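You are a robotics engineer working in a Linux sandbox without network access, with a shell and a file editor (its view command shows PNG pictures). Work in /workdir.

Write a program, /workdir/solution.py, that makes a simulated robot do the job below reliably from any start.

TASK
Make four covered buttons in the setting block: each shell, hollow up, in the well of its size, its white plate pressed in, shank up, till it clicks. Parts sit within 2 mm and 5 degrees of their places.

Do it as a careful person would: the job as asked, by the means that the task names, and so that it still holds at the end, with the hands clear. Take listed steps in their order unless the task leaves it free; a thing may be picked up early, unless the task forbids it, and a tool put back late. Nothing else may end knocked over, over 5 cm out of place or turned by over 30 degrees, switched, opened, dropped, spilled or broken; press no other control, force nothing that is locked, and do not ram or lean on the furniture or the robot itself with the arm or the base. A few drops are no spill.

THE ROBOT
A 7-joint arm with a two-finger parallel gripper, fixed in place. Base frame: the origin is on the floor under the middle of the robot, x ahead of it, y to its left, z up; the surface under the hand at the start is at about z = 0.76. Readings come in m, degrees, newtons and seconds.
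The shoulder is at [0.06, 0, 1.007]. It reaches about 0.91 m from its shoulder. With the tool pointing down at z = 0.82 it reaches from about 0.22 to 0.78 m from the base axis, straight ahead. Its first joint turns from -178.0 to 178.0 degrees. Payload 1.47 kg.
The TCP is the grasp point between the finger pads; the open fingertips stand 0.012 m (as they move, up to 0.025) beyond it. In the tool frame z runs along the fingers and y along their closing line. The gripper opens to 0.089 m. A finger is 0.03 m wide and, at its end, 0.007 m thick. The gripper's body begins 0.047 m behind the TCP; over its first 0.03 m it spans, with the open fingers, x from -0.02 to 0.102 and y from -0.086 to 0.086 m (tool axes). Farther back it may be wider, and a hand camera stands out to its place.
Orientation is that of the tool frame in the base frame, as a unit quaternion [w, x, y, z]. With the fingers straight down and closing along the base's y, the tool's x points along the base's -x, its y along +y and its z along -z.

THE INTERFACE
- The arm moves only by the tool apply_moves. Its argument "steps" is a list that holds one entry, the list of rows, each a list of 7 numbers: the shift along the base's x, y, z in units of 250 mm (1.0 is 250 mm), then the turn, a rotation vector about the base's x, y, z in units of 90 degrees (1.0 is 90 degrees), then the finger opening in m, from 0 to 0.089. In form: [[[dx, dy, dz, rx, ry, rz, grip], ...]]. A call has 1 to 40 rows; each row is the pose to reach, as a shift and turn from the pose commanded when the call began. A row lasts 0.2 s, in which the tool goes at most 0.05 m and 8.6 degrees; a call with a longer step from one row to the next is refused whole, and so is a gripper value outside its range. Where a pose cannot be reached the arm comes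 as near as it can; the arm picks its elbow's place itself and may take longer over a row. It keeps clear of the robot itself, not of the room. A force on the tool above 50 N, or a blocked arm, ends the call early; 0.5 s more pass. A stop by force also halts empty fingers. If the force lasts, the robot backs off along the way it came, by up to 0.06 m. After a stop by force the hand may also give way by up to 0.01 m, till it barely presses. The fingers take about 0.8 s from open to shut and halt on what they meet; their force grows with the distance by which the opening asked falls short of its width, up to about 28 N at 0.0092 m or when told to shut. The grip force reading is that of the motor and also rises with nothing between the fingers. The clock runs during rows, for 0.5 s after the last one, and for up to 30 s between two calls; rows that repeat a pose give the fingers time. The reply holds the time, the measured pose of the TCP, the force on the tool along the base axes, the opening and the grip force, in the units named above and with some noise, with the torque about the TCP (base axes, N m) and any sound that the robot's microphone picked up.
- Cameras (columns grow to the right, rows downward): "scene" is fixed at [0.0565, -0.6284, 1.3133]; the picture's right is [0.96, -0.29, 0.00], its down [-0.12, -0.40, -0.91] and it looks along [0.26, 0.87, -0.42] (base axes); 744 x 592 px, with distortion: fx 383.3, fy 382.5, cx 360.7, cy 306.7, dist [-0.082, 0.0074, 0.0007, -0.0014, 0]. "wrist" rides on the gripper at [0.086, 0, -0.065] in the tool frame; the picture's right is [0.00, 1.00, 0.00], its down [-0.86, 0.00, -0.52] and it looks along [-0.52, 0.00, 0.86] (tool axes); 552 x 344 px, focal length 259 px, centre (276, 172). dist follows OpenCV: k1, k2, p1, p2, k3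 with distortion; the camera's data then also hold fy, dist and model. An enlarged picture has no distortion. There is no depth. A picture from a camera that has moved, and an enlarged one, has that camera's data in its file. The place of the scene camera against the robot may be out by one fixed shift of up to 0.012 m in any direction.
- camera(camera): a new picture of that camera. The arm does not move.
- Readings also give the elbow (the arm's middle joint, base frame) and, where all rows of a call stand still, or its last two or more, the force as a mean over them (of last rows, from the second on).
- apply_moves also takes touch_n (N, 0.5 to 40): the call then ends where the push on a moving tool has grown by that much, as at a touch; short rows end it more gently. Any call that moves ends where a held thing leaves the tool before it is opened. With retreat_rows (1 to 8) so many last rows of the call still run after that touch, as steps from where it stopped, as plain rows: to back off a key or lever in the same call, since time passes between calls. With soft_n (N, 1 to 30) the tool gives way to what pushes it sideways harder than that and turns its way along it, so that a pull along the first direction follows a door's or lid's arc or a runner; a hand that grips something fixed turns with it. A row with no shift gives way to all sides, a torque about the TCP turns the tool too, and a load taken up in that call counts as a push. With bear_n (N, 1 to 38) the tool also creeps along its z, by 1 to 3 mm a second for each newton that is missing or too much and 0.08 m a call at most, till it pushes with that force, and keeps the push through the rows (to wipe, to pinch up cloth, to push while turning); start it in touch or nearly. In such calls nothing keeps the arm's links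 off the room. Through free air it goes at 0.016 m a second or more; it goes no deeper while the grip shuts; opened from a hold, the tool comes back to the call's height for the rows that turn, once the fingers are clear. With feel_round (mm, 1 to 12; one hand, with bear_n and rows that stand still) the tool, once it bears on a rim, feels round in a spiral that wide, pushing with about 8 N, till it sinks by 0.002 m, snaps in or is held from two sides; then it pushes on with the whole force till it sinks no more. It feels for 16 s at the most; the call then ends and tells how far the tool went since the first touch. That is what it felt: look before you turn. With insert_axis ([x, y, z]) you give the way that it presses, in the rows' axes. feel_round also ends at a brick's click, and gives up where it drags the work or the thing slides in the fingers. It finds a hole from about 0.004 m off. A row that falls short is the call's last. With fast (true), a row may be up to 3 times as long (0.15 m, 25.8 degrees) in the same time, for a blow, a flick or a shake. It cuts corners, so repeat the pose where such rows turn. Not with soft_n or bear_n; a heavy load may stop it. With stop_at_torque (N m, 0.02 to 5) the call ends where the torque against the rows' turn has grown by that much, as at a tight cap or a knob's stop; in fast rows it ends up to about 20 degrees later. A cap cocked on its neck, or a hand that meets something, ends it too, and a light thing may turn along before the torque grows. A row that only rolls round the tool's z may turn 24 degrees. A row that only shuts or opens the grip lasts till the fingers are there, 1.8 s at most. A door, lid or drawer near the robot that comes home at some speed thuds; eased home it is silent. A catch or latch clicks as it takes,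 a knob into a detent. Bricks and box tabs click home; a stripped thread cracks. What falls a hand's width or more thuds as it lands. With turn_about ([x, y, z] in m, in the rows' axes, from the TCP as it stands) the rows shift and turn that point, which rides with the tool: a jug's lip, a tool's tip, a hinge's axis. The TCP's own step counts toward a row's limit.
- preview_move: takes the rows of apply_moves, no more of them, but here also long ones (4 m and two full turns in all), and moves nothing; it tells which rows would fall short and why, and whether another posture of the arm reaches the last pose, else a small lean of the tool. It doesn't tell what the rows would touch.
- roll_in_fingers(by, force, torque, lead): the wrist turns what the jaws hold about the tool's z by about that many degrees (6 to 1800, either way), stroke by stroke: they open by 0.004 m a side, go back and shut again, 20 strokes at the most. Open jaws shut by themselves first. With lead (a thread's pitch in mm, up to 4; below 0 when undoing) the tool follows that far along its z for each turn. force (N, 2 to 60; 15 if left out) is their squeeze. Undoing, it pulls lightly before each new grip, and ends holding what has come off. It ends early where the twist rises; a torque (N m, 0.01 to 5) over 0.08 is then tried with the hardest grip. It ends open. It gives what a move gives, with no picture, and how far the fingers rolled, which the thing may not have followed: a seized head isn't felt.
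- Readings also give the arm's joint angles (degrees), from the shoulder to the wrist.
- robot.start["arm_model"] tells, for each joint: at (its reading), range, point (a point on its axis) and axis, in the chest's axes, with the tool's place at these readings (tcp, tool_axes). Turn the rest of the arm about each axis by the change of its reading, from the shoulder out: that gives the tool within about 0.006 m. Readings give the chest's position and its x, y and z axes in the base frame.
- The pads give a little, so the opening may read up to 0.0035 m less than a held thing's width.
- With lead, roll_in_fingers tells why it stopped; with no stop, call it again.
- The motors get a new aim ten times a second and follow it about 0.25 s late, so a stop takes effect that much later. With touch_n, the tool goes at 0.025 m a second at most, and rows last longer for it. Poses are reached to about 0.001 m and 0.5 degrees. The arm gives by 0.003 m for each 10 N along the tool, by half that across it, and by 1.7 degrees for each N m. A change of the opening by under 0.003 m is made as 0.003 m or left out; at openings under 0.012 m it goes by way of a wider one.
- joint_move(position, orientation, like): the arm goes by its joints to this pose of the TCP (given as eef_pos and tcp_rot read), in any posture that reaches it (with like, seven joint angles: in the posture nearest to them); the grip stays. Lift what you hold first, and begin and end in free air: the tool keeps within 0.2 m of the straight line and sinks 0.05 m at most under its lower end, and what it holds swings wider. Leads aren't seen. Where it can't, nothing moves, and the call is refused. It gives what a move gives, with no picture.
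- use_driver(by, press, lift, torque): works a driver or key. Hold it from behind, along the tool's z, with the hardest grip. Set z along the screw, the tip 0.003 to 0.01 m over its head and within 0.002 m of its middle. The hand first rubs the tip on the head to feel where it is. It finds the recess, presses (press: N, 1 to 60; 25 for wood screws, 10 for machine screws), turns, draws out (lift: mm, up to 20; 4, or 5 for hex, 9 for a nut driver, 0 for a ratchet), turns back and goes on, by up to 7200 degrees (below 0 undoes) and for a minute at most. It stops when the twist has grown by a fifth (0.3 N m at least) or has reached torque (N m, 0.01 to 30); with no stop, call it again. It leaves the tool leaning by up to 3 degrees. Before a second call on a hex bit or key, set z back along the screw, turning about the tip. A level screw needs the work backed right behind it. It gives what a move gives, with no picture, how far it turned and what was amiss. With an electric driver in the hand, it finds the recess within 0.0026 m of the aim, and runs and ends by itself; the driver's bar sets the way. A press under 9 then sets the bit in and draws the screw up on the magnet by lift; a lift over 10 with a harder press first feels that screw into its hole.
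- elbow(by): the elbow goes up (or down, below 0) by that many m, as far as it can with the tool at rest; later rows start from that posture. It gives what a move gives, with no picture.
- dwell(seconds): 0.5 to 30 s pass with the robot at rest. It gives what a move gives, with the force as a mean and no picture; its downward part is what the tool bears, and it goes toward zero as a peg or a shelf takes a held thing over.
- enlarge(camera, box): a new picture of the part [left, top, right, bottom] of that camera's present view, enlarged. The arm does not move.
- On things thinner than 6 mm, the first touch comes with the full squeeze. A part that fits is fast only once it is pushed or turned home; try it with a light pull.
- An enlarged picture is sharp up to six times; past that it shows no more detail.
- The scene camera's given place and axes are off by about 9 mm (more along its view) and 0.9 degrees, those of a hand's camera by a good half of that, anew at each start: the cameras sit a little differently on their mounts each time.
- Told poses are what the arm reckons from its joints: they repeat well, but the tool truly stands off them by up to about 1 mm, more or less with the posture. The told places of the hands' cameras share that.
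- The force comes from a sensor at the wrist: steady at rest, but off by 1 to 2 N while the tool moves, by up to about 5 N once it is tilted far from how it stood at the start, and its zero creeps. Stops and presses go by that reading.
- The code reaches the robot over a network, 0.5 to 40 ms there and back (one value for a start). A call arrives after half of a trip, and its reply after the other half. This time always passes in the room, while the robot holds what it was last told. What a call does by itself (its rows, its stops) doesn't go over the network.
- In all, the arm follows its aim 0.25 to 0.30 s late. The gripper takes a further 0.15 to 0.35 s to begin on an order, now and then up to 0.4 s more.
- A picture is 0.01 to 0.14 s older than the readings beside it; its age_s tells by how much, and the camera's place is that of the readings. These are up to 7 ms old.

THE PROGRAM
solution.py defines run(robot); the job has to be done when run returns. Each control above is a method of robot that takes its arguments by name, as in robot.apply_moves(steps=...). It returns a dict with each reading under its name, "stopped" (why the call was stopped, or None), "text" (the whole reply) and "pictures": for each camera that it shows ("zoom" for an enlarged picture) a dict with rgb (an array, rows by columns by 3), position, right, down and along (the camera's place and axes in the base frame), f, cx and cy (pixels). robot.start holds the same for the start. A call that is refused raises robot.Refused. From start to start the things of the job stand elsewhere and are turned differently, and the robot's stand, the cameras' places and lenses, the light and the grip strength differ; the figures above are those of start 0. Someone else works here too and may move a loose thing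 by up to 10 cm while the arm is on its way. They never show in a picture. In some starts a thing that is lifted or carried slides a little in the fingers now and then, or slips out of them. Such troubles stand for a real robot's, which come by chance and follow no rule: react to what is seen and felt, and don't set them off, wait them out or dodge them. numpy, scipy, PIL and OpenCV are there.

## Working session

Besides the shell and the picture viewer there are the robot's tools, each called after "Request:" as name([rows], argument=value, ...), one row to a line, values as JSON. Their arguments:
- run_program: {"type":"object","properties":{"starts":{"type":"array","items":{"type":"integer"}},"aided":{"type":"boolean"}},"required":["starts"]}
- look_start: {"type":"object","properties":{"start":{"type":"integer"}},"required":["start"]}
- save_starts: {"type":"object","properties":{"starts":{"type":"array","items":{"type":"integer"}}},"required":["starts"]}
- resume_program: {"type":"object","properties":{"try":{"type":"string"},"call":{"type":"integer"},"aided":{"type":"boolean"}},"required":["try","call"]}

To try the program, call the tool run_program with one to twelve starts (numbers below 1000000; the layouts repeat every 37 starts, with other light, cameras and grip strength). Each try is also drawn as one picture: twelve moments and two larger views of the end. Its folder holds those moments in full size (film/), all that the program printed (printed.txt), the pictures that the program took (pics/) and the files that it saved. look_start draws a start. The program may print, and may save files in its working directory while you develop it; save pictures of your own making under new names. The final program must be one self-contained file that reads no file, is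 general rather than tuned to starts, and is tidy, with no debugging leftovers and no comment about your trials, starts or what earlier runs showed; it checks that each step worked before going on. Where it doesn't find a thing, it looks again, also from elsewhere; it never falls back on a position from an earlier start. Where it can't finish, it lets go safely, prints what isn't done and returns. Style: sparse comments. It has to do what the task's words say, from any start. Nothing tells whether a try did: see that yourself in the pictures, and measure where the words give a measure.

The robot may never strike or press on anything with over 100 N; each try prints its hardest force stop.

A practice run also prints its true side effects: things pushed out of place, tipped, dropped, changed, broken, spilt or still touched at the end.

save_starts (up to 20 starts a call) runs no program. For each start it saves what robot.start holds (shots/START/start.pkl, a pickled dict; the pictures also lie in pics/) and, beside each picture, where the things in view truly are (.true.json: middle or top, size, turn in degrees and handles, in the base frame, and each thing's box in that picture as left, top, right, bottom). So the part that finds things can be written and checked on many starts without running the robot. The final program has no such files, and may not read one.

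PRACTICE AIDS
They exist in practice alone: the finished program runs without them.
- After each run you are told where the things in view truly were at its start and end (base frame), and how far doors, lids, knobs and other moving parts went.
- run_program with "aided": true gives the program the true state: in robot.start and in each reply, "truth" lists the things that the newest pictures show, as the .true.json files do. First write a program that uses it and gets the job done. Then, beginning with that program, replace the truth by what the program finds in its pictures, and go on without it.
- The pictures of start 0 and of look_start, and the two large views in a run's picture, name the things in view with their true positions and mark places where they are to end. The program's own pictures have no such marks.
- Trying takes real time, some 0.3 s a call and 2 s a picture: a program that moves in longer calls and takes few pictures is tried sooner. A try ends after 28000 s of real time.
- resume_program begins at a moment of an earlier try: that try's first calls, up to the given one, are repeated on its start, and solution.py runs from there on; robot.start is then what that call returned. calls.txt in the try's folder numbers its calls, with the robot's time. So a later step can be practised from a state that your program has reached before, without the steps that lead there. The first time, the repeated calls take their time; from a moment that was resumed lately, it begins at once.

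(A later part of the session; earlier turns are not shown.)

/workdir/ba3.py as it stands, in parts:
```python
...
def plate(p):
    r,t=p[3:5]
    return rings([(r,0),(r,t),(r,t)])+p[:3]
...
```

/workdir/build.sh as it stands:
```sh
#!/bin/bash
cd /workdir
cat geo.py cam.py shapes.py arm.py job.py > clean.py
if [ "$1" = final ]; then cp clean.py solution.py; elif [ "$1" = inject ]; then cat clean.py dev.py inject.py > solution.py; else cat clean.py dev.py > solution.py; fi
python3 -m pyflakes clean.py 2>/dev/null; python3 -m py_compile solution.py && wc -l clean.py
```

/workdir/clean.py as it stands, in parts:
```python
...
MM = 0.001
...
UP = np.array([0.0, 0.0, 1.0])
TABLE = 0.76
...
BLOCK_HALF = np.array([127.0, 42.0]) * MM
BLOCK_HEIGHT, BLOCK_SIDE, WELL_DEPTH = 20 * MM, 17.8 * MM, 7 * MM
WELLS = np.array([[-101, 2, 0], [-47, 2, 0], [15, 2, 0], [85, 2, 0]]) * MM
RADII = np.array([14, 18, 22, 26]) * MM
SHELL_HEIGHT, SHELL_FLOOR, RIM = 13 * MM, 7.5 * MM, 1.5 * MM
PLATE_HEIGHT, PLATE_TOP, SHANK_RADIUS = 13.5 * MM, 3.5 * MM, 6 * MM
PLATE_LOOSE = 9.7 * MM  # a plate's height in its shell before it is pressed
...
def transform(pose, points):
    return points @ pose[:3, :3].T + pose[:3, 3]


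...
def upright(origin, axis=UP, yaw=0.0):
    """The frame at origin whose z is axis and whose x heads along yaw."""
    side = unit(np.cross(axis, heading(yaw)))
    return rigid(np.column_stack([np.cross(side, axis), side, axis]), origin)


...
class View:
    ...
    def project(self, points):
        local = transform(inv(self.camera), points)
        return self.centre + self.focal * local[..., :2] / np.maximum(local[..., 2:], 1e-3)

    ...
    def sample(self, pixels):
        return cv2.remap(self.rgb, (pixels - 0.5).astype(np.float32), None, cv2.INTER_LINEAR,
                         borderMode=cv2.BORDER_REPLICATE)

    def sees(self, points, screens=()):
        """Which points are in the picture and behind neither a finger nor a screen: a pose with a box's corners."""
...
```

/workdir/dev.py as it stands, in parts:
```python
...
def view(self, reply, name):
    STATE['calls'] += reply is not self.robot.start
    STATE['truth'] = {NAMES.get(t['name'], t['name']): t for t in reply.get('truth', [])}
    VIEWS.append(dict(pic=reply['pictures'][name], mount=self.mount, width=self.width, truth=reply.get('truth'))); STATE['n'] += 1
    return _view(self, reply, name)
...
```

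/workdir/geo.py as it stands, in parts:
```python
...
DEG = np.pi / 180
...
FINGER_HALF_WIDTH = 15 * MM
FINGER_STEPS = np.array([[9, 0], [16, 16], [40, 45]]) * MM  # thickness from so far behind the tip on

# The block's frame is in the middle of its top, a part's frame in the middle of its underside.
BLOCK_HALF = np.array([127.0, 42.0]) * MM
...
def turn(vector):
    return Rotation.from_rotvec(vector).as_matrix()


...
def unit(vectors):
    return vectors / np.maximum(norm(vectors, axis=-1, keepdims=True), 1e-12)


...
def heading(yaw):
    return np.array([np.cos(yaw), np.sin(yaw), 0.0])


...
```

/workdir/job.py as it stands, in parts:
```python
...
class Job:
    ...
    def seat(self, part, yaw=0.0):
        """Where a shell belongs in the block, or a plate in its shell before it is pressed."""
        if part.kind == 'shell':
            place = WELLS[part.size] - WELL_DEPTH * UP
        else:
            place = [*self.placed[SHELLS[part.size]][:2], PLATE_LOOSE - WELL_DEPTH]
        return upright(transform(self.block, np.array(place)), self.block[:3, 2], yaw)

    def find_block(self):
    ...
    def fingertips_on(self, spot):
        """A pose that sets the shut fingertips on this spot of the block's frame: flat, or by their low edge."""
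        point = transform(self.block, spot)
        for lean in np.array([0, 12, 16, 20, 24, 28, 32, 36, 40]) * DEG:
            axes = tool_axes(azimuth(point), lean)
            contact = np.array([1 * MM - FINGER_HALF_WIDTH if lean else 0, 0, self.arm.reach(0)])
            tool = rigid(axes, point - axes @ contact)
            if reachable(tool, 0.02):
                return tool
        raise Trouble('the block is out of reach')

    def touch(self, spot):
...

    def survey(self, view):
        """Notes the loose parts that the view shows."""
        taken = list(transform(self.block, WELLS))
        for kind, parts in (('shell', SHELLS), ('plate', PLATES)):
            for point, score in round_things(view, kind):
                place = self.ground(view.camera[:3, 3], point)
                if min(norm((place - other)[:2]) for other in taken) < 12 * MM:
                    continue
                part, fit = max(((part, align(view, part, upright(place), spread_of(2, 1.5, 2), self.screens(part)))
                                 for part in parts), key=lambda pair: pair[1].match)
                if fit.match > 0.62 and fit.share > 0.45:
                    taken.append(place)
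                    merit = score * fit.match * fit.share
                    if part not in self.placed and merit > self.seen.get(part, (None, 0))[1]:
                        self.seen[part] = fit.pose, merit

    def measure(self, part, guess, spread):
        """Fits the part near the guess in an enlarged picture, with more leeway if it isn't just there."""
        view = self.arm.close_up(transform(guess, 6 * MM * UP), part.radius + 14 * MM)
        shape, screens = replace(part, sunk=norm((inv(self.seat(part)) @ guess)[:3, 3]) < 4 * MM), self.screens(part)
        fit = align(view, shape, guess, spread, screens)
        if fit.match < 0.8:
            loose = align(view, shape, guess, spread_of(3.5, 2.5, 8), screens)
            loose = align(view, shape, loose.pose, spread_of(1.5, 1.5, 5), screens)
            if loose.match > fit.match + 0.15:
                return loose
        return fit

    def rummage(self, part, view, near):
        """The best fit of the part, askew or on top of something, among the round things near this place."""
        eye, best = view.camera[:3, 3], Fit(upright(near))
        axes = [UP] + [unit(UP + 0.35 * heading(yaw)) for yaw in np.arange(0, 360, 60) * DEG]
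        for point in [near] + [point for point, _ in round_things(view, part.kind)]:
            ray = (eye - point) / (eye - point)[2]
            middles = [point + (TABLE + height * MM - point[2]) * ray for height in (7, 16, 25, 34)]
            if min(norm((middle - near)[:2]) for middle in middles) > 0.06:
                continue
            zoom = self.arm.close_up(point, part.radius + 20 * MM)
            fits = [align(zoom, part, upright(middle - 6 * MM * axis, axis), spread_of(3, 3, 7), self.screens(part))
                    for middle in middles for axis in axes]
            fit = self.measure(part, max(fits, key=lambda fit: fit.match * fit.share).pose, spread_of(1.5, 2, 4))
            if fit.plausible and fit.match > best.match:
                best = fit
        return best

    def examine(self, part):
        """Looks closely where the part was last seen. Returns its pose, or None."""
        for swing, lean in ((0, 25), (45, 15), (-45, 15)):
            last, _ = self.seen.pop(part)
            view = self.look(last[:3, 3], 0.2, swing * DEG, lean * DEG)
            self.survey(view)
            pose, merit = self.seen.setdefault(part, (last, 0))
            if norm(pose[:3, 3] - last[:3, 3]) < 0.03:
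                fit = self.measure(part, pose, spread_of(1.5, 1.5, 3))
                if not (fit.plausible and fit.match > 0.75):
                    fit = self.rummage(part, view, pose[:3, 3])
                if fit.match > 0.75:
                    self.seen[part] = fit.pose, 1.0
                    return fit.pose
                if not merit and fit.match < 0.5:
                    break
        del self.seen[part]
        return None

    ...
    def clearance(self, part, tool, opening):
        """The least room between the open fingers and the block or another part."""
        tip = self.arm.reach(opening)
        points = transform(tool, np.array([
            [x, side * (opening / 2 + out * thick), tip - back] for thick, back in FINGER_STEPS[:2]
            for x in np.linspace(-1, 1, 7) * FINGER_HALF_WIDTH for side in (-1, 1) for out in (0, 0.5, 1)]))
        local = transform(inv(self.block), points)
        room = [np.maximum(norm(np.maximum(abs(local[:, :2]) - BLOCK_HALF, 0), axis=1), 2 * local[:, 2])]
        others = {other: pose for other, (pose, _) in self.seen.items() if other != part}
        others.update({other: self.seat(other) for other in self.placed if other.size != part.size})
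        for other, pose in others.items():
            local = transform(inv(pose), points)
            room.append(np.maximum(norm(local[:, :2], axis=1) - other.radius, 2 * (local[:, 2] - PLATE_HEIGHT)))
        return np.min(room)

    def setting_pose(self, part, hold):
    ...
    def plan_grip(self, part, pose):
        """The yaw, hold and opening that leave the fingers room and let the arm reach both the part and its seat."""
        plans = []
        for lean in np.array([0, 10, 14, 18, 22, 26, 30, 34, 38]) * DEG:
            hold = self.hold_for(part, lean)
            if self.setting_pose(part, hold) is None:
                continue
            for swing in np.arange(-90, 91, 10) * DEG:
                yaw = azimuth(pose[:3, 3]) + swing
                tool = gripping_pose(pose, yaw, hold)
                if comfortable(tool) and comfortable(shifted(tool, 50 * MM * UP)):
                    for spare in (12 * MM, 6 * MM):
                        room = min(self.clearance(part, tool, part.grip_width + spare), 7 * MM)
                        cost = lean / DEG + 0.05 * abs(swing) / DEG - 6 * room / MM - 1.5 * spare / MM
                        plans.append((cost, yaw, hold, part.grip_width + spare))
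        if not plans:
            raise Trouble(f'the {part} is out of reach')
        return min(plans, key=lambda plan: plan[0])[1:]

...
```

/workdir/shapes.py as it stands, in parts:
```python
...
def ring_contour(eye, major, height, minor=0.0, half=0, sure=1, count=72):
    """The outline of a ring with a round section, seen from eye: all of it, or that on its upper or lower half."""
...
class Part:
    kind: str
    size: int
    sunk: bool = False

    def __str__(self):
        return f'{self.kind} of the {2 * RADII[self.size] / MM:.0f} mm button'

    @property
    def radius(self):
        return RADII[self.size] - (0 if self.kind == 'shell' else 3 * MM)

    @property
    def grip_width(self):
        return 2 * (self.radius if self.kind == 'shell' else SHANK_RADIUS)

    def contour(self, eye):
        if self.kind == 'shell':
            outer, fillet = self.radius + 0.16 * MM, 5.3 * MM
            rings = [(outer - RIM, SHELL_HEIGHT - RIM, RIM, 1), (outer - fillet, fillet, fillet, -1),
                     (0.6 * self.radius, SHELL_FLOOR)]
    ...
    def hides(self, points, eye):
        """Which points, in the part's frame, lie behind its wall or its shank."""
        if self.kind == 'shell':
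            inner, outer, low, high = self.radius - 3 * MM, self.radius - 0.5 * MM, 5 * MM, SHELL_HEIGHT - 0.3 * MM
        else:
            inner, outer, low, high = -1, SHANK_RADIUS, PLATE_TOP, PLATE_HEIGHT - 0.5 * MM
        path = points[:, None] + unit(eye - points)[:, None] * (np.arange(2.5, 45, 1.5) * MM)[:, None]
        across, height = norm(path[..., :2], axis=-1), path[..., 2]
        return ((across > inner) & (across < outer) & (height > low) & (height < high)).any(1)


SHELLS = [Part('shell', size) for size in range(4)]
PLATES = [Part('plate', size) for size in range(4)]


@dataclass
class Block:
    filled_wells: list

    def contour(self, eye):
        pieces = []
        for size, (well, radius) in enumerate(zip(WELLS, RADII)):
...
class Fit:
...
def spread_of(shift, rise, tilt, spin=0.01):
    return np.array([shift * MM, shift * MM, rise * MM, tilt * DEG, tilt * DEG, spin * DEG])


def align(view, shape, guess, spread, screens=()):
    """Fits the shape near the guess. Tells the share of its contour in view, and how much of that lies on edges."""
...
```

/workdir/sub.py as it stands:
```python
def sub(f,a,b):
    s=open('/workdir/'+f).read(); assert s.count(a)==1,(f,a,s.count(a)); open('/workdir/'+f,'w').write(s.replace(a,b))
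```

```bash
cd /workdir && python3 - <<'E'
from sub import sub
sub('shapes.py',"""        return ((across > inner) & (across < outer) & (height > low) & (height < high)).any(1)
""","""        return ((across > inner) & (across < outer) & (height > low) & (height < high)).any(1)

    def has_its_colour(self, view, pose, screens):
        \"\"\"Whether the rim at this pose shows coloured for a shell, or white for a plate.\"\"\"
        height = SHELL_HEIGHT if self.kind == 'shell' else PLATE_TOP
        rim = transform(pose, ring_contour(UP, self.radius - RIM, height)[:, :3])
        rim = rim[view.sees(rim, screens)]
        if not len(rim):
            return False
        colours = view.sample(view.project(rim)[None])[0]
        saturation = np.median(1 - colours.min(1) / np.maximum(colours.max(1), 1))
        return saturation > 0.13 if self.kind == 'shell' else saturation < 0.25
""")
sub('shapes.py',"""
    @property
    def plausible(self):
        return self.share > 0.5 and -5 * MM < self.place[2] - TABLE < 42 * MM
""","")
sub('job.py',"""    def survey(self, view):
""","""    def fit_part(self, view, part, guess, spread):
        screens = self.screens(part)
        in_seat = norm((inv(self.seat(part)) @ guess)[:3, 3]) < 4 * MM
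        fit = align(view, replace(part, sunk=in_seat), guess, spread, screens)
        return fit if part.has_its_colour(view, fit.pose, screens) else Fit(guess)

    def could_lie(self, part, fit):
        \"\"\"Whether the fit puts the part neither inside the table or the block nor high in the air.\"\"\"
        local = transform(inv(self.block), fit.place)[:2]
        on_block = (abs(local) < BLOCK_HALF).all() and norm(local - WELLS[part.size, :2]) > RADII[part.size]
        return fit.share > 0.5 and (self.block[2, 3] if on_block else TABLE) - 5 * MM < fit.place[2] < TABLE + 37 * MM

    def survey(self, view):
""")
sub('job.py',"""                part, fit = max(((part, align(view, part, upright(place), spread_of(2, 1.5, 2), self.screens(part)))
                                 for part in parts), key=lambda pair: pair[1].match)
""","""                fits = {part: self.fit_part(view, part, upright(place), spread_of(2, 1.5, 2)) for part in parts}
                part, fit = max(fits.items(), key=lambda pair: pair[1].match)
""")
sub('job.py',"""        shape, screens = replace(part, sunk=norm((inv(self.seat(part)) @ guess)[:3, 3]) < 4 * MM), self.screens(part)
        fit = align(view, shape, guess, spread, screens)
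        if fit.match < 0.8:
            loose = align(view, shape, guess, spread_of(3.5, 2.5, 8), screens)
            loose = align(view, shape, loose.pose, spread_of(1.5, 1.5, 5), screens)
""","""        fit = self.fit_part(view, part, guess, spread)
        if fit.match < 0.8:
            loose = self.fit_part(view, part, guess, spread_of(3.5, 2.5, 8))
            loose = self.fit_part(view, part, loose.pose, spread_of(1.5, 1.5, 5))
""")
sub('job.py',"""            fits = [align(zoom, part, upright(middle - 6 * MM * axis, axis), spread_of(3, 3, 7), self.screens(part))
""","""            fits = [self.fit_part(zoom, part, upright(middle - 6 * MM * axis, axis), spread_of(3, 3, 7))
""")
sub('job.py',"if fit.plausible and fit.match > best.match:","if fit.match > best.match and self.could_lie(part, fit):")
sub('job.py',"if not (fit.plausible and fit.match > 0.75):","if not (fit.match > 0.75 and self.could_lie(part, fit)):")
sub('job.py',"""        if part.kind == 'shell':
            place = WELLS[part.size] - WELL_DEPTH * UP
        else:
            place = [*self.placed[SHELLS[part.size]][:2], PLATE_LOOSE - WELL_DEPTH]
        return upright(transform(self.block, np.array(place)), self.block[:3, 2], yaw)
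""","""        place = WELLS[part.size] - WELL_DEPTH * UP
        if part.kind == 'plate':
            place = np.array([*self.placed.get(SHELLS[part.size], place)[:2], PLATE_LOOSE - WELL_DEPTH])
        return upright(transform(self.block, place), self.block[:3, 2], yaw)
""")
E
./build.sh inject; sed -n '/^class Job/,$p' clean.py | sed -n '1,260p' | grep -n "def " 
```

```text
1074 clean.py
2:    def __init__(self, robot):
10:    def look(self, point, distance, swing=0.0, lean=25 * DEG):
14:    def screens(self, part=None):
27:    def block_shape(self):
30:    def seat(self, part, yaw=0.0):
37:    def find_block(self):
50:    def check_block(self):
57:    def calibrate(self):
79:    def fingertips_on(self, spot):
90:    def touch(self, spot):
101:    def gauge_fingers(self):
113:    def ground(self, eye, point):
120:    def fit_part(self, view, part, guess, spread):
126:    def could_lie(self, part, fit):
132:    def survey(self, view):
148:    def measure(self, part, guess, spread):
159:    def rummage(self, part, view, near):
176:    def examine(self, part):
195:    def locate(self, part):
209:    def hold_for(self, part, lean):
217:    def clearance(self, part, tool, opening):
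232:    def setting_pose(self, part, hold):
240:    def plan_grip(self, part, pose):
259:    def holding(self, part):
```

Request:
run_program(starts=[54,18,19,21], aided=true)

```text
start 54: the program ran to its end; ended at 650 s after 510 calls; force stops 0; side effects: none; picture: runs/014_start54/film.png
truly, at the start (base frame, m): setting block middle [0.413, 0.623, 0.771], turned -4.0 degrees; red button shell middle [0.222, 0.589, 0.766], turned -126.0 degrees; yellow button shell middle [0.315, 0.496, 0.766], turned 103.0 degrees; green button shell middle [0.479, 0.301, 0.766], turned 133.0 degrees; blue button shell middle [0.323, 0.392, 0.766], turned -53.0 degrees; tiny button plate middle [0.729, 0.114, 0.767], turned 134.0 degrees; small button plate middle [0.796, 0.196, 0.767], turned 152.0 degrees; medium button plate middle [0.692, 0.29, 0.767], turned 85.0 degrees; large button plate middle [0.507, 0.42, 0.767], turned 154.0 degrees
truly, at the end (base frame, m): setting block middle [0.413, 0.625, 0.771], turned -3.0 degrees; red button shell middle [0.313, 0.633, 0.78], turned -125.0 degrees; yellow button shell middle [0.366, 0.63, 0.781], turned 78.0 degrees; green button shell middle [0.428, 0.625, 0.782], turned -178.0 degrees; blue button shell middle [0.498, 0.621, 0.782], turned -15.0 degrees; tiny button plate middle [0.313, 0.633, 0.789], turned -129.0 degrees; small button plate middle [0.366, 0.63, 0.789], turned -139.0 degrees; medium button plate middle [0.428, 0.626, 0.79], turned 81.0 degrees; large button plate middle [0.498, 0.621, 0.791], turned 162.0 degrees; set square middle [0.489, 0.706, 0.761], turned -44.0 degrees; french curve middle [0.66, 0.476, 0.761], turned -49.0 degrees; measurement slip middle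 [0.587, 0.877, 0.76], its own corners [[0.586, 0.786, 0.76], [0.672, 0.847, 0.76], [0.587, 0.968, 0.76], [0.501, 0.908, 0.76]], 100% lying open
4 of 4 buttons are made.

start 18: the program ran to its end; ended at 588 s after 440 calls; force stops 0; side effects: none; picture: runs/014_start18/film.png
truly, at the start (base frame, m): setting block middle [0.579, 0.349, 0.77], turned -44.0 degrees; red button shell middle [0.358, 0.562, 0.766], turned -4.0 degrees; yellow button shell middle [0.442, 0.325, 0.766], turned 87.0 degrees; green button shell middle [0.383, 0.452, 0.766], turned -114.0 degrees; blue button shell middle [0.461, 0.524, 0.766], turned -69.0 degrees; tiny button plate middle [0.679, 0.044, 0.767], turned -13.0 degrees; small button plate middle [0.782, 0.062, 0.767], turned -149.0 degrees; medium button plate middle [0.77, 0.213, 0.767], turned -142.0 degrees; large button plate middle [0.488, 0.247, 0.767], turned -97.0 degrees
truly, at the end (base frame, m): setting block middle [0.579, 0.349, 0.77], turned -44.0 degrees; red button shell middle [0.508, 0.421, 0.78], turned -22.0 degrees; yellow button shell middle [0.546, 0.383, 0.78], turned 82.0 degrees; green button shell middle [0.591, 0.339, 0.78], turned -143.0 degrees; blue button shell middle [0.641, 0.291, 0.78], turned -96.0 degrees; tiny button plate middle [0.508, 0.421, 0.788], turned 116.0 degrees; small button plate middle [0.546, 0.383, 0.788], turned -119.0 degrees; medium button plate middle [0.591, 0.339, 0.788], turned -134.0 degrees; large button plate middle [0.641, 0.291, 0.788], turned -119.0 degrees; french curve middle [0.73, 0.405, 0.761], turned -49.0 degrees; set square middle [0.564, 0.638, 0.761], turned -41.0 degrees; measurement slip middle [0.657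, 0.806, 0.76], its own corners [[0.657, 0.716, 0.76], [0.743, 0.776, 0.76], [0.658, 0.897, 0.76], [0.572, 0.837, 0.76]], 100% lying open
4 of 4 buttons are made.

start 19: the program ran to its end; ended at 608 s after 477 calls; force stops 0; side effects: none; picture: runs/014_start19/film.png
truly, at the start (base frame, m): setting block middle [0.567, 0.369, 0.77], turned -45.0 degrees; red button shell middle [0.356, 0.587, 0.766], turned 172.0 degrees; yellow button shell middle [0.422, 0.607, 0.766], turned 106.0 degrees; green button shell middle [0.332, 0.477, 0.766], turned 162.0 degrees; blue button shell middle [0.405, 0.359, 0.766], turned -140.0 degrees; tiny button plate middle [0.543, 0.273, 0.767], turned -175.0 degrees; small button plate middle [0.721, 0.339, 0.767], turned -106.0 degrees; medium button plate middle [0.721, 0.144, 0.767], turned 28.0 degrees; large button plate middle [0.744, 0.227, 0.767], turned -179.0 degrees; french curve middle [0.695, 0.441, 0.761], turned -49.0 degrees
truly, at the end (base frame, m): setting block middle [0.567, 0.369, 0.77], turned -45.0 degrees; red button shell middle [0.497, 0.442, 0.78], turned 144.0 degrees; yellow button shell middle [0.535, 0.404, 0.78], turned 86.0 degrees; green button shell middle [0.449, 0.406, 0.776], turned 137.0 degrees; blue button shell middle [0.628, 0.311, 0.78], turned -160.0 degrees; tiny button plate middle [0.497, 0.442, 0.788], turned -157.0 degrees; small button plate middle [0.535, 0.404, 0.788], turned -94.0 degrees; medium button plate middle [0.721, 0.144, 0.767], turned 28.0 degrees; large button plate middle [0.628, 0.311, 0.788], turned -168.0 degrees; french curve middle [0.695, 0.441, 0.761], turned -49.0 degrees; set square middle [0.529, 0.673,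 0.761], turned -41.0 degrees
Not done: the shell of the 44 mm button was not found.
3 of 4 buttons are made.

start 21: the program ran to its end; ended at 637 s after 512 calls; force stops 0; side effects: none; picture: runs/014_start21/film.png
truly, at the start (base frame, m): setting block middle [0.564, 0.326, 0.77], turned -134.0 degrees; red button shell middle [0.544, 0.432, 0.766], turned 47.0 degrees; yellow button shell middle [0.458, 0.451, 0.766], turned 115.0 degrees; green button shell middle [0.391, 0.362, 0.766], turned 76.0 degrees; blue button shell middle [0.229, 0.559, 0.766], turned -175.0 degrees; tiny button plate middle [0.682, 0.086, 0.767], turned -176.0 degrees; small button plate middle [0.347, 0.485, 0.767], turned -175.0 degrees; medium button plate middle [0.649, 0.211, 0.767], turned -53.0 degrees; large button plate middle [0.737, 0.272, 0.767], turned -116.0 degrees
truly, at the end (base frame, m): setting block middle [0.564, 0.326, 0.77], turned -134.0 degrees; red button shell middle [0.583, 0.42, 0.774], turned 46.0 degrees; yellow button shell middle [0.597, 0.359, 0.78], turned 99.0 degrees; green button shell middle [0.554, 0.314, 0.78], turned 69.0 degrees; blue button shell middle [0.506, 0.263, 0.78], turned 143.0 degrees; tiny button plate middle [0.682, 0.086, 0.767], turned -176.0 degrees; small button plate middle [0.597, 0.359, 0.788], turned 161.0 degrees; medium button plate middle [0.554, 0.314, 0.788], turned -40.0 degrees; large button plate middle [0.506, 0.263, 0.788], turned -126.0 degrees
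Not done: the shell of the 28 mm button was not found.
3 of 4 buttons are made.
```

```bash
cd /workdir && python3 digest.py 014 | grep -v "seated.*False\|carry_over.*False" | sed 's/ w [0-9.]* g.*j \[[^]]*\]//; s/^ *//' | cut -c1-170 | head -90
```

```text
014_start18 [438 t585.9] solve_mount 6 misfit 0.26 ['0. min 0.95  extra -0.11 
[59 t86.1]   !! INJECT drop S3 ('drop', array([  4.5, -23.2])) e0.9>0.9 
[110 t150.3]   !! INJECT drop P3 ('drop', array([ 0. , 28.5])) P3:6x[-2.78 -1.36 15.74] 
[176 t234.4]   !! INJECT miss S2 ('miss', array([-3. ,  3.1])) e5.6>5.0 
[189 t250.4] measure S2 -> Fit([590.87 339.82 773.73] tilt 4.1 m 0.71 s 0.82) view36 moved [ 0.63 -1.09  0.34] tilt 4.2 TRUE [592. 339. 782.] foot 772 tilt 6 
[209 t277.9]   !! INJECT drop P2 ('drop', array([-19.3,  24.6])) 
[215 t282.9] measure P2 -> Fit([594.95 372.13 782.64] tilt 7.6 m 1.00 s 1.00) view41 moved [-0.15 -0.36  0.59] tilt 6.2 TRUE [596. 372. 790.] foot 778 tilt 12 
[228 t301.1] measure S2 -> Fit([589.71 339.29 775.48] tilt 4.7 m 0.96 s 0.52) view44 moved [-0.68 -1.48  1.95] tilt 4.6 TRUE [591. 339. 781.] foot 772 tilt 5 P2:8x[-2.47 
[313 t413.6]   !! INJECT drop P1 ('drop', array([1.6, 1. ])) 
[319 t418.3] measure P1 -> Fit([545.41 383.44 782.05] tilt 0.2 m 1.00 s 1.00) view59 moved [-1.68 -0.4   1.67] tilt 0.2 TRUE [546. 382. 790.] foot 783 tilt 0 P1:8x[-3.36 
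[392 t520.9]   !! INJECT drop P0 ('drop', array([10.9, 10.2])) 
[403 t533.4] measure P0 -> Fit([526.52 422.51 783.03] tilt 22.8 m 1.00 s 1.00) view73 moved [-1.43  0.91  2.13] tilt 21.9 TRUE [531. 421. 790.] foot 778 tilt 23 P0:7x[-3.
014_start19 [475 t606.4] solve_mount 6 misfit 0.39 ['0. min 0.88 e extra 0.19 
[53 t71.9] measure S3 -> Fit([405.79 358.55 760.37] tilt 0.3 m 0.00 s 1.00) view12 moved [ 0. -0.  0.] tilt 0.0 TRUE [445. 298. 767.] foot 760 tilt 0 
[53 t71.9] pick S3 -> False e1.3>1.2 
[111 t144.8]   !! INJECT miss P3 ('miss', array([-4.3,  2.9])) e3.4>3.3 
[123 t159.2] measure P3 -> Fit([633.21 309.11 786.79] tilt 8.6 m 0.60 s 1.00) view25 moved [ 4.22 -1.23  4.38] tilt 8.6 TRUE [633. 310. 792.] foot 780 tilt 10 
[129 t163.3] measure P3 -> Fit([634.91 309.73 783.67] tilt 4.2 m 1.00 s 1.00) view27 moved [ 5.92 -0.61  1.26] tilt 4.3 TRUE [633. 310. 792.] foot 780 tilt 10 
[134 t169.5] measure P3 -> Fit([634.44 309.66 783.88] tilt 7.2 m 0.69 s 1.00) view28 moved [-0.46 -0.06  0.25] tilt 3.1 TRUE [633. 310. 792.] foot 780 tilt 10 e0.0>0.0 P3
[192 t247.2]   !! INJECT drop S2 ('drop', None) 
[199 t252.9] measure S2 -> Fit([455.57 415.02 761.53] tilt 1.2 m 0.18 s 0.61) view39 moved [-0.77 -3.73  1.03] tilt 1.2 TRUE [453. 413. 780.] foot 758 tilt 58 
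[201 t252.9] measure S2 -> Fit([457.67 419.95 779.4 ] tilt 30.0 m 0.15 s 1.00) view41 moved [-0.26 -0.2   0.07] tilt 4.5 TRUE [453. 413. 780.] foot 758 tilt 58 
[201 t252.9] examine S2 -> None 
[253 t318.9] measure S2 -> Fit([457.63 412.97 761.42] tilt 0.2 m 0.20 s 0.58) view58 moved [-0.58 -2.15  0.47] tilt 0.6 TRUE [453. 413. 780.] foot 758 tilt 58 
[255 t318.9] measure S2 -> Fit([458.52 419.06 778.19] tilt 26.7 m 0.23 s 1.00) view60 moved [ 0.32 -0.05  0.31] tilt 0.8 TRUE [453. 413. 780.] foot 758 tilt 58 
[255 t318.9] examine S2 -> None e3.1>1.8 
[324 t407.5]   !! INJECT miss P1 ('miss', array([-1.5, -3.3])) e3.4>2.9 P1:9x[-3.27 -3.53 27.67] 
[380 t484.5]   !! INJECT drop S0 ('drop', array([  7.4, -27.7])) 
[394 t501.2] pick S0 -> False e3.4>0.6 P0:9x[-3.75 -3.78 27.39]
014_start21 [511 t635.6] solve_mount 6 misfit 0.30 ['0. min 0.97 e extra 0.51 e0.8>0.7 
[97 t133.7]   !! INJECT drop P3 ('drop', array([ 6.2, 36.3])) 
[103 t138.8] measure P3 -> Fit([526.89 237.21 779.93] tilt 1.5 m 0.10 s 1.00) view21 moved [-1.17  2.61  0.09] tilt 1.5 TRUE [546. 219. 777.] foot 756 tilt 30 
[105 t138.8] measure P3 -> Fit([530.23 243.63 788.94] tilt 18.3 m 0.08 s 1.00) view23 moved [-1.4   2.01  0.06] tilt 4.0 TRUE [546. 219. 777.] foot 756 tilt 30 
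[109 t138.8] measure P3 -> Fit([501.34 263.67 772.26] tilt 25.2 m 0.17 s 0.33) view27 moved [ 0.01 -0.09 -0.  ] tilt 0.0 TRUE [546. 219. 777.] foot 756 tilt 30 
[114 t147.2] measure P3 -> Fit([542.04 221.61 770.29] tilt 30.3 m 0.94 s 0.90) view28 moved [-1.35  0.32  0.24] tilt 2.4 TRUE [546. 219. 777.] foot 756 tilt 30 P3:5x[-3.1
[169 t217.7]   !! INJECT miss S2 ('miss', array([ 5.3, -2.7])) e5.7>5.4 
[180 t232.3] measure S2 -> Fit([555.74 315.37 772.01] tilt 0.5 m 0.33 s 0.79) view39 moved [ 1.27  0.45 -0.87] tilt 0.7 TRUE [550. 313. 783.] foot 771 tilt 12 
[186 t236.5] measure S2 -> Fit([548.02 313.31 776.59] tilt 11.3 m 0.83 s 1.00) view41 moved [-6.47 -1.59  3.69] tilt 11.2 TRUE [550. 313. 783.] foot 771 tilt 12 e3.1>1.7 
[232 t295.9]   !! INJECT miss P2 ('miss', array([-3.3, -2.2])) e3.0>2.7 
[246 t312.6] measure P2 -> Fit([555.49 317.21 784.69] tilt 5.3 m 0.96 s 1.00) view51 moved [1.15 2.71 2.08] tilt 5.1 TRUE [555. 316. 791.] foot 782 tilt 7 
[316 t403.0]   !! INJECT drop S1 ('drop', array([-11.9, -18.1])) e2.6>0.6 P1:6x[-1.29 -1.75 15.49] 
[414 t527.4]   !! INJECT drop S0 ('drop', None) 
[421 t534.0] measure S0 -> Fit([591.52 413.86 760.19] tilt 1.1 m 0.08 s 0.42) view83 moved [ 2.14 -0.94 -0.31] tilt 1.1 TRUE [583. 420. 774.] foot 758 tilt 90 
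[423 t534.0] measure S0 -> Fit([585.59 427.37 778.78] tilt 15.5 m 0.16 s 1.00) view85 moved [-1.76  1.02 -0.79] tilt 1.1 TRUE [583. 420. 774.] foot 758 tilt 90 
[425 t534.0] measure S0 -> Fit([596.24 360.67 785.84] tilt 19.5 m 0.52 s 1.00) view87 moved [-0.01 -0.01 -0.37] tilt 0.5 TRUE [583. 420. 774.] foot 758 tilt 90 
[431 t541.0] measure S0 -> Fit([585.52 417.25 760.57] tilt 2.6 m 0.19 s 0.66) view89 moved [-3.86  2.45  0.07] tilt 2.6 TRUE [583. 420. 774.] foot 758 tilt 90 
[433 t541.0] measure S0 -> Fit([585.24 427.37 788.21] tilt 21.7 m 0.15 s 1.00) view91 moved [-0.46  2.22  0.38] tilt 2.4 TRUE [583. 420. 774.] foot 758 tilt 90 
[435 t541.0] measure S0 -> Fit([597.33 367.46 788.28] tilt 13.9 m 0.52 s 1.00) view93 moved [-0.02  0.29  0.21] tilt 0.4 TRUE [583. 420. 774.] foot 758 tilt 90 
[441 t549.2] measure S0 -> Fit([597.93 411.8  759.14] tilt 7.9 m 0.47 s 0.10) view95 moved [ 8.55 -2.99 -1.36] tilt 7.9 TRUE [583. 420. 774.] foot 758 tilt 90 
[443 t549.2] measure S0 -> Fit([596.95 409.45 778.72] tilt 21.0 m 0.20 s 1.00) view97 moved [-0.04  0.07 -0.17] tilt 0.3 TRUE [583. 420. 774.] foot 758 tilt 90 
[445 t549.2] measure S0 -> Fit([601.85 362.03 784.03] tilt 20.3 m 0.57 s 1.00) view99 moved [-0.34 -0.2  -0.4 ] tilt 1.0 TRUE [583. 420. 774.] foot 758 tilt 90 
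[447 t549.2] measure S0 -> Fit([590.51 420.46 789.21] tilt 16.3 m 0.25 s 1.00) view101 moved [0.03 0.17 0.13] tilt 0.7 TRUE [583. 420. 774.] foot 758 tilt 90 
[447 t549.2] examine S0 -> None
014_start54 [508 t648.4] solve_mount 6 misfit 0.21 ['0. min 0.97 e extra 0.04 e2.5>2.4 
[88 t120.8]   !! INJECT drop P3 ('drop', array([  0.6, -11.8])) 
[94 t125.7] measure P3 -> Fit([495.82 606.37 788.28] tilt 6.6 m 1.00 s 1.00) view20 moved [-1.15  1.34  5.86] tilt 6.6 TRUE [496. 608. 796.] foot 785 tilt 8 
[107 t140.8] measure P3 -> Fit([491.52 608.66 811.19] tilt 5.9 m 0.82 s 0.54) view24 moved [-0.15  0.28 -0.05] tilt 5.9 TRUE [492. 610. 819.] foot 809 tilt 8 P3:7x[-1.73 
[151 t200.5]   !! stopped in row 14: the held thing left the tool; the commanded pose is now the measured one None 
[153 t202.8]   !! INJECT drop S2 ('drop', array([29.5,  0.9])) e2.1>2.0 
[201 t256.7] measure P2 -> Fit([691.52 289.61 760.24] tilt 0.2 m 0.00 s 0.00) view40 moved [0. 0. 0.] tilt 0.0 TRUE [616. 303. 767.] foot 760 tilt 0 
[201 t256.7] pick P2 -> False 
[226 t291.2]   !! INJECT drop P2 ('drop', array([-22.9,  -4.8])) 
[232 t296.2] measure P2 -> Fit([396.46 623.13 784.69] tilt 15.3 m 1.00 s 1.00) view46 moved [0.77 0.17 2.46] tilt 14.4 TRUE [395. 624. 792.] foot 778 tilt 16 P2:7x[-0.55 
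[291 t374.7]   !! INJECT drop S1 ('drop', None) e3.6>0.9 
[343 t438.5]   !! INJECT drop P1 ('drop', None) P1:7x[-0.95 -3.2 16.73] 
[408 t522.0]   !! stopped in row 5: the held thing left the tool; the commanded pose is now the measured one None 
[408 t522.0] pick S0 -> False e3.7>0.6 
[461 t588.4]   !! INJECT drop P0 ('drop', None) 
[481 t614.1] check_block -> True [413.38 623.77 782.16]^0.6 m 0.79 P0:6x[-1.28 -4.24 14.85]
```

```bash
cd /workdir && python3 - <<'E'
from sub import sub
sub('geo.py',"""FINGER_STEPS = np.array([[9, 0], [16, 16], [40, 45]]) * MM  # thickness from so far behind the tip on
""","""FINGER_STEPS = np.array([[9, 0], [16, 16], [40, 45]]) * MM  # thickness from so far behind the tip on
PALM = np.array([[x, y, -47] for x in (-20, 102) for y in (-86, 86)]) * MM
""")
sub('job.py',"""        \"\"\"The least room between the open fingers and the block or another part.\"\"\"""","""        \"\"\"The least room between the open hand and the table, the block or another part.\"\"\"""")
sub('job.py',"""        room = [np.maximum(norm(np.maximum(abs(local[:, :2]) - BLOCK_HALF, 0), axis=1), 2 * local[:, 2])]
""","""        beside = norm(np.maximum(abs(local[:, :2]) - BLOCK_HALF, 0), axis=1)
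        room = [transform(tool, PALM)[:, 2] - self.block[2, 3] - 18 * MM, 2 * (points[:, 2] - TABLE + 2 * MM),
                np.maximum(beside, 2 * local[:, 2])]
""")
sub('job.py',"        return np.min(room)\n","        return np.concatenate(room).min()\n")
sub('job.py',"for swing in np.arange(-90, 91, 10) * DEG:","for swing in np.arange(-140, 141, 10) * DEG:")
sub('job.py',"""                        plans.append((cost, yaw, hold, part.grip_width + spare))
""","""                        if room > -10 * MM:
                            plans.append((cost, yaw, hold, part.grip_width + spare))
""")
sub('job.py',"is out of reach')\n        return min(plans","lies where the hand cannot take it')\n        return min(plans")
sub('job.py',"""        axes = [UP] + [unit(UP + 0.35 * heading(yaw)) for yaw in np.arange(0, 360, 60) * DEG]
""","""        axes = [turn(tilt * DEG * heading(2 * np.pi * turns / count)) @ UP
                for tilt, count in ((0, 1), (19, 6), (38, 11), (57, 15)) for turns in range(count)]
""")
E
./build.sh; grep -n -A14 "held thing" runs/014_start54/log.txt | grep -v push | cut -c1-190 | head -34
```

```text
1079 clean.py
80:[151 t200.5]   !! stopped in row 14: the held thing left the tool; the commanded pose is now the measured one None
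81-[153 t202.8]   !! INJECT drop S2 ('drop', array([29.5,  0.9]))
82-[158 t207.7] survey -> None S0:0.55 S1:0.75 S2:0.46
83-[159 t207.7] measure S2 -> Fit([456.67 591.93 782.72] tilt 0.8 m 0.97 s 1.00) view32 moved [ 0.01 -0.   -0.19] tilt 0.4 TRUE [457. 593. 789.] foot 782 tilt 1
84-[159 t207.7] examine S2 -> [456.67 591.93 782.72]^0.8 w 88.8 g 0.0 j [57, 35, 1, 91, -1, 29, 1]
85-[159 t207.7] plan_grip S2 -> (0.8059, [-4.95 -0.   30.38]^170.0, 0.0560) swing -10 r 0.713
86-[164 t213.1] measure S2 -> Fit([456.75 591.84 782.81] tilt 0.8 m 0.97 s 1.00) view33 moved [ 0.08 -0.09  0.08] tilt 0.2 TRUE [457. 593. 789.] foot 782 tilt 1
87-[167 t219.3] feel -> False [456.05 591.39 813.99] F [0.4 0.  0.3]
88-[169 t221.8] pick S2 -> True w 43.7 g 13.3 j [56, 49, 1, 68, -3, 53, 12]
89-[171 t223.1] check_block -> True [412.98 622.62 782.29]^0.6 m 0.89
90-[171 t223.1] carry_over S2 -> True w 43.7 g 13.5 j [56, 49, 5, 68, -5, 53, 2]
91-[172 t223.1] measure S2 -> Fit([422.58 614.87 810.26] tilt 0.3 m 0.97 s 0.92) view35 moved [ 0.26 -0.21  0.39] tilt 0.2 TRUE [423. 616. 816.] foot 809 tilt 1
92-[176 t229.8] feel -> True [427.05 623.   808.24] F [ 0.1 -0.1  1. ]
93-[177 t231.1]    ease [427.05 623.   808.14] [ 0.08 -0.24  2.35] [-0.06, 0.06, 0.01]
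94-[178 t232.2]    ease [427.05 623.   808.14] [-0.27 -0.61  4.  ] [-0.11, 0.04, -0.01]
--
222:[408 t522.0]   !! stopped in row 5: the held thing left the tool; the commanded pose is now the measured one None
223-[408 t522.0] pick S0 -> False w 24.1 g 0.0 j [72, 35, 3, 91, -2, 55, 1]
224-[414 t527.8] survey -> None P0:0.62 S0:0.71
225-[415 t527.8] measure S0 -> Fit([221.9  588.33 760.92] tilt 0.9 m 1.00 s 1.00) view79 moved [-0.06 -0.05 -0.29] tilt 0.8 TRUE [222. 589. 766.] foot 760 tilt 0
226-[415 t527.8] examine S0 -> [221.9  588.33 760.92]^0.9 w 88.8 g 0.1 j [73, 18, 2, 119, -1, 23, 1]
227-[415 t527.8] plan_grip S0 -> (1.3023, [ 0.   -0.   31.38]^180.0, 0.0400) swing 0 r 0.610
228-[421 t534.8] measure S0 -> Fit([222.1  588.18 760.89] tilt 0.6 m 1.00 s 1.00) view80 moved [ 0.19 -0.16 -0.03] tilt 0.3 TRUE [222. 589. 766.] foot 760 tilt 0
229-[423 t540.1] feel -> False [222.28 588.76 792.79] F [ 0.6 -0.6  0.1]
230-[425 t543.2] pick S0 -> True w 27.8 g 13.6 j [72, 35, 3, 90, -2, 56, 1]
231-[427 t544.7] check_block -> True [413.34 623.62 782.42]^0.6 m 0.83
232-[427 t544.7] carry_over S0 -> True w 27.8 g 13.8 j [68, 48, 1, 68, -1, 64, 0]
233-[428 t544.7] measure S0 -> Fit([309.83 622.47 809.67] tilt 0.9 m 0.96 s 0.87) view82 moved [ 0.04 -0.06  0.23] tilt 0.1 TRUE [310. 623. 815.] foot 808 tilt 1
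234-[432 t551.1] feel -> True [313.08 633.36 810.04] F [ 0.8 -0.6  0.1]
235-[433 t552.4]    ease [313.08 633.36 810.14] [ 0.34 -1.38  2.04] [0.12, 0.1, 0.0]
236-[434 t553.5]    ease [313.08 633.36 810.04] [-0.01 -2.15  3.81] [0.04, 0.06, 0.0]
```

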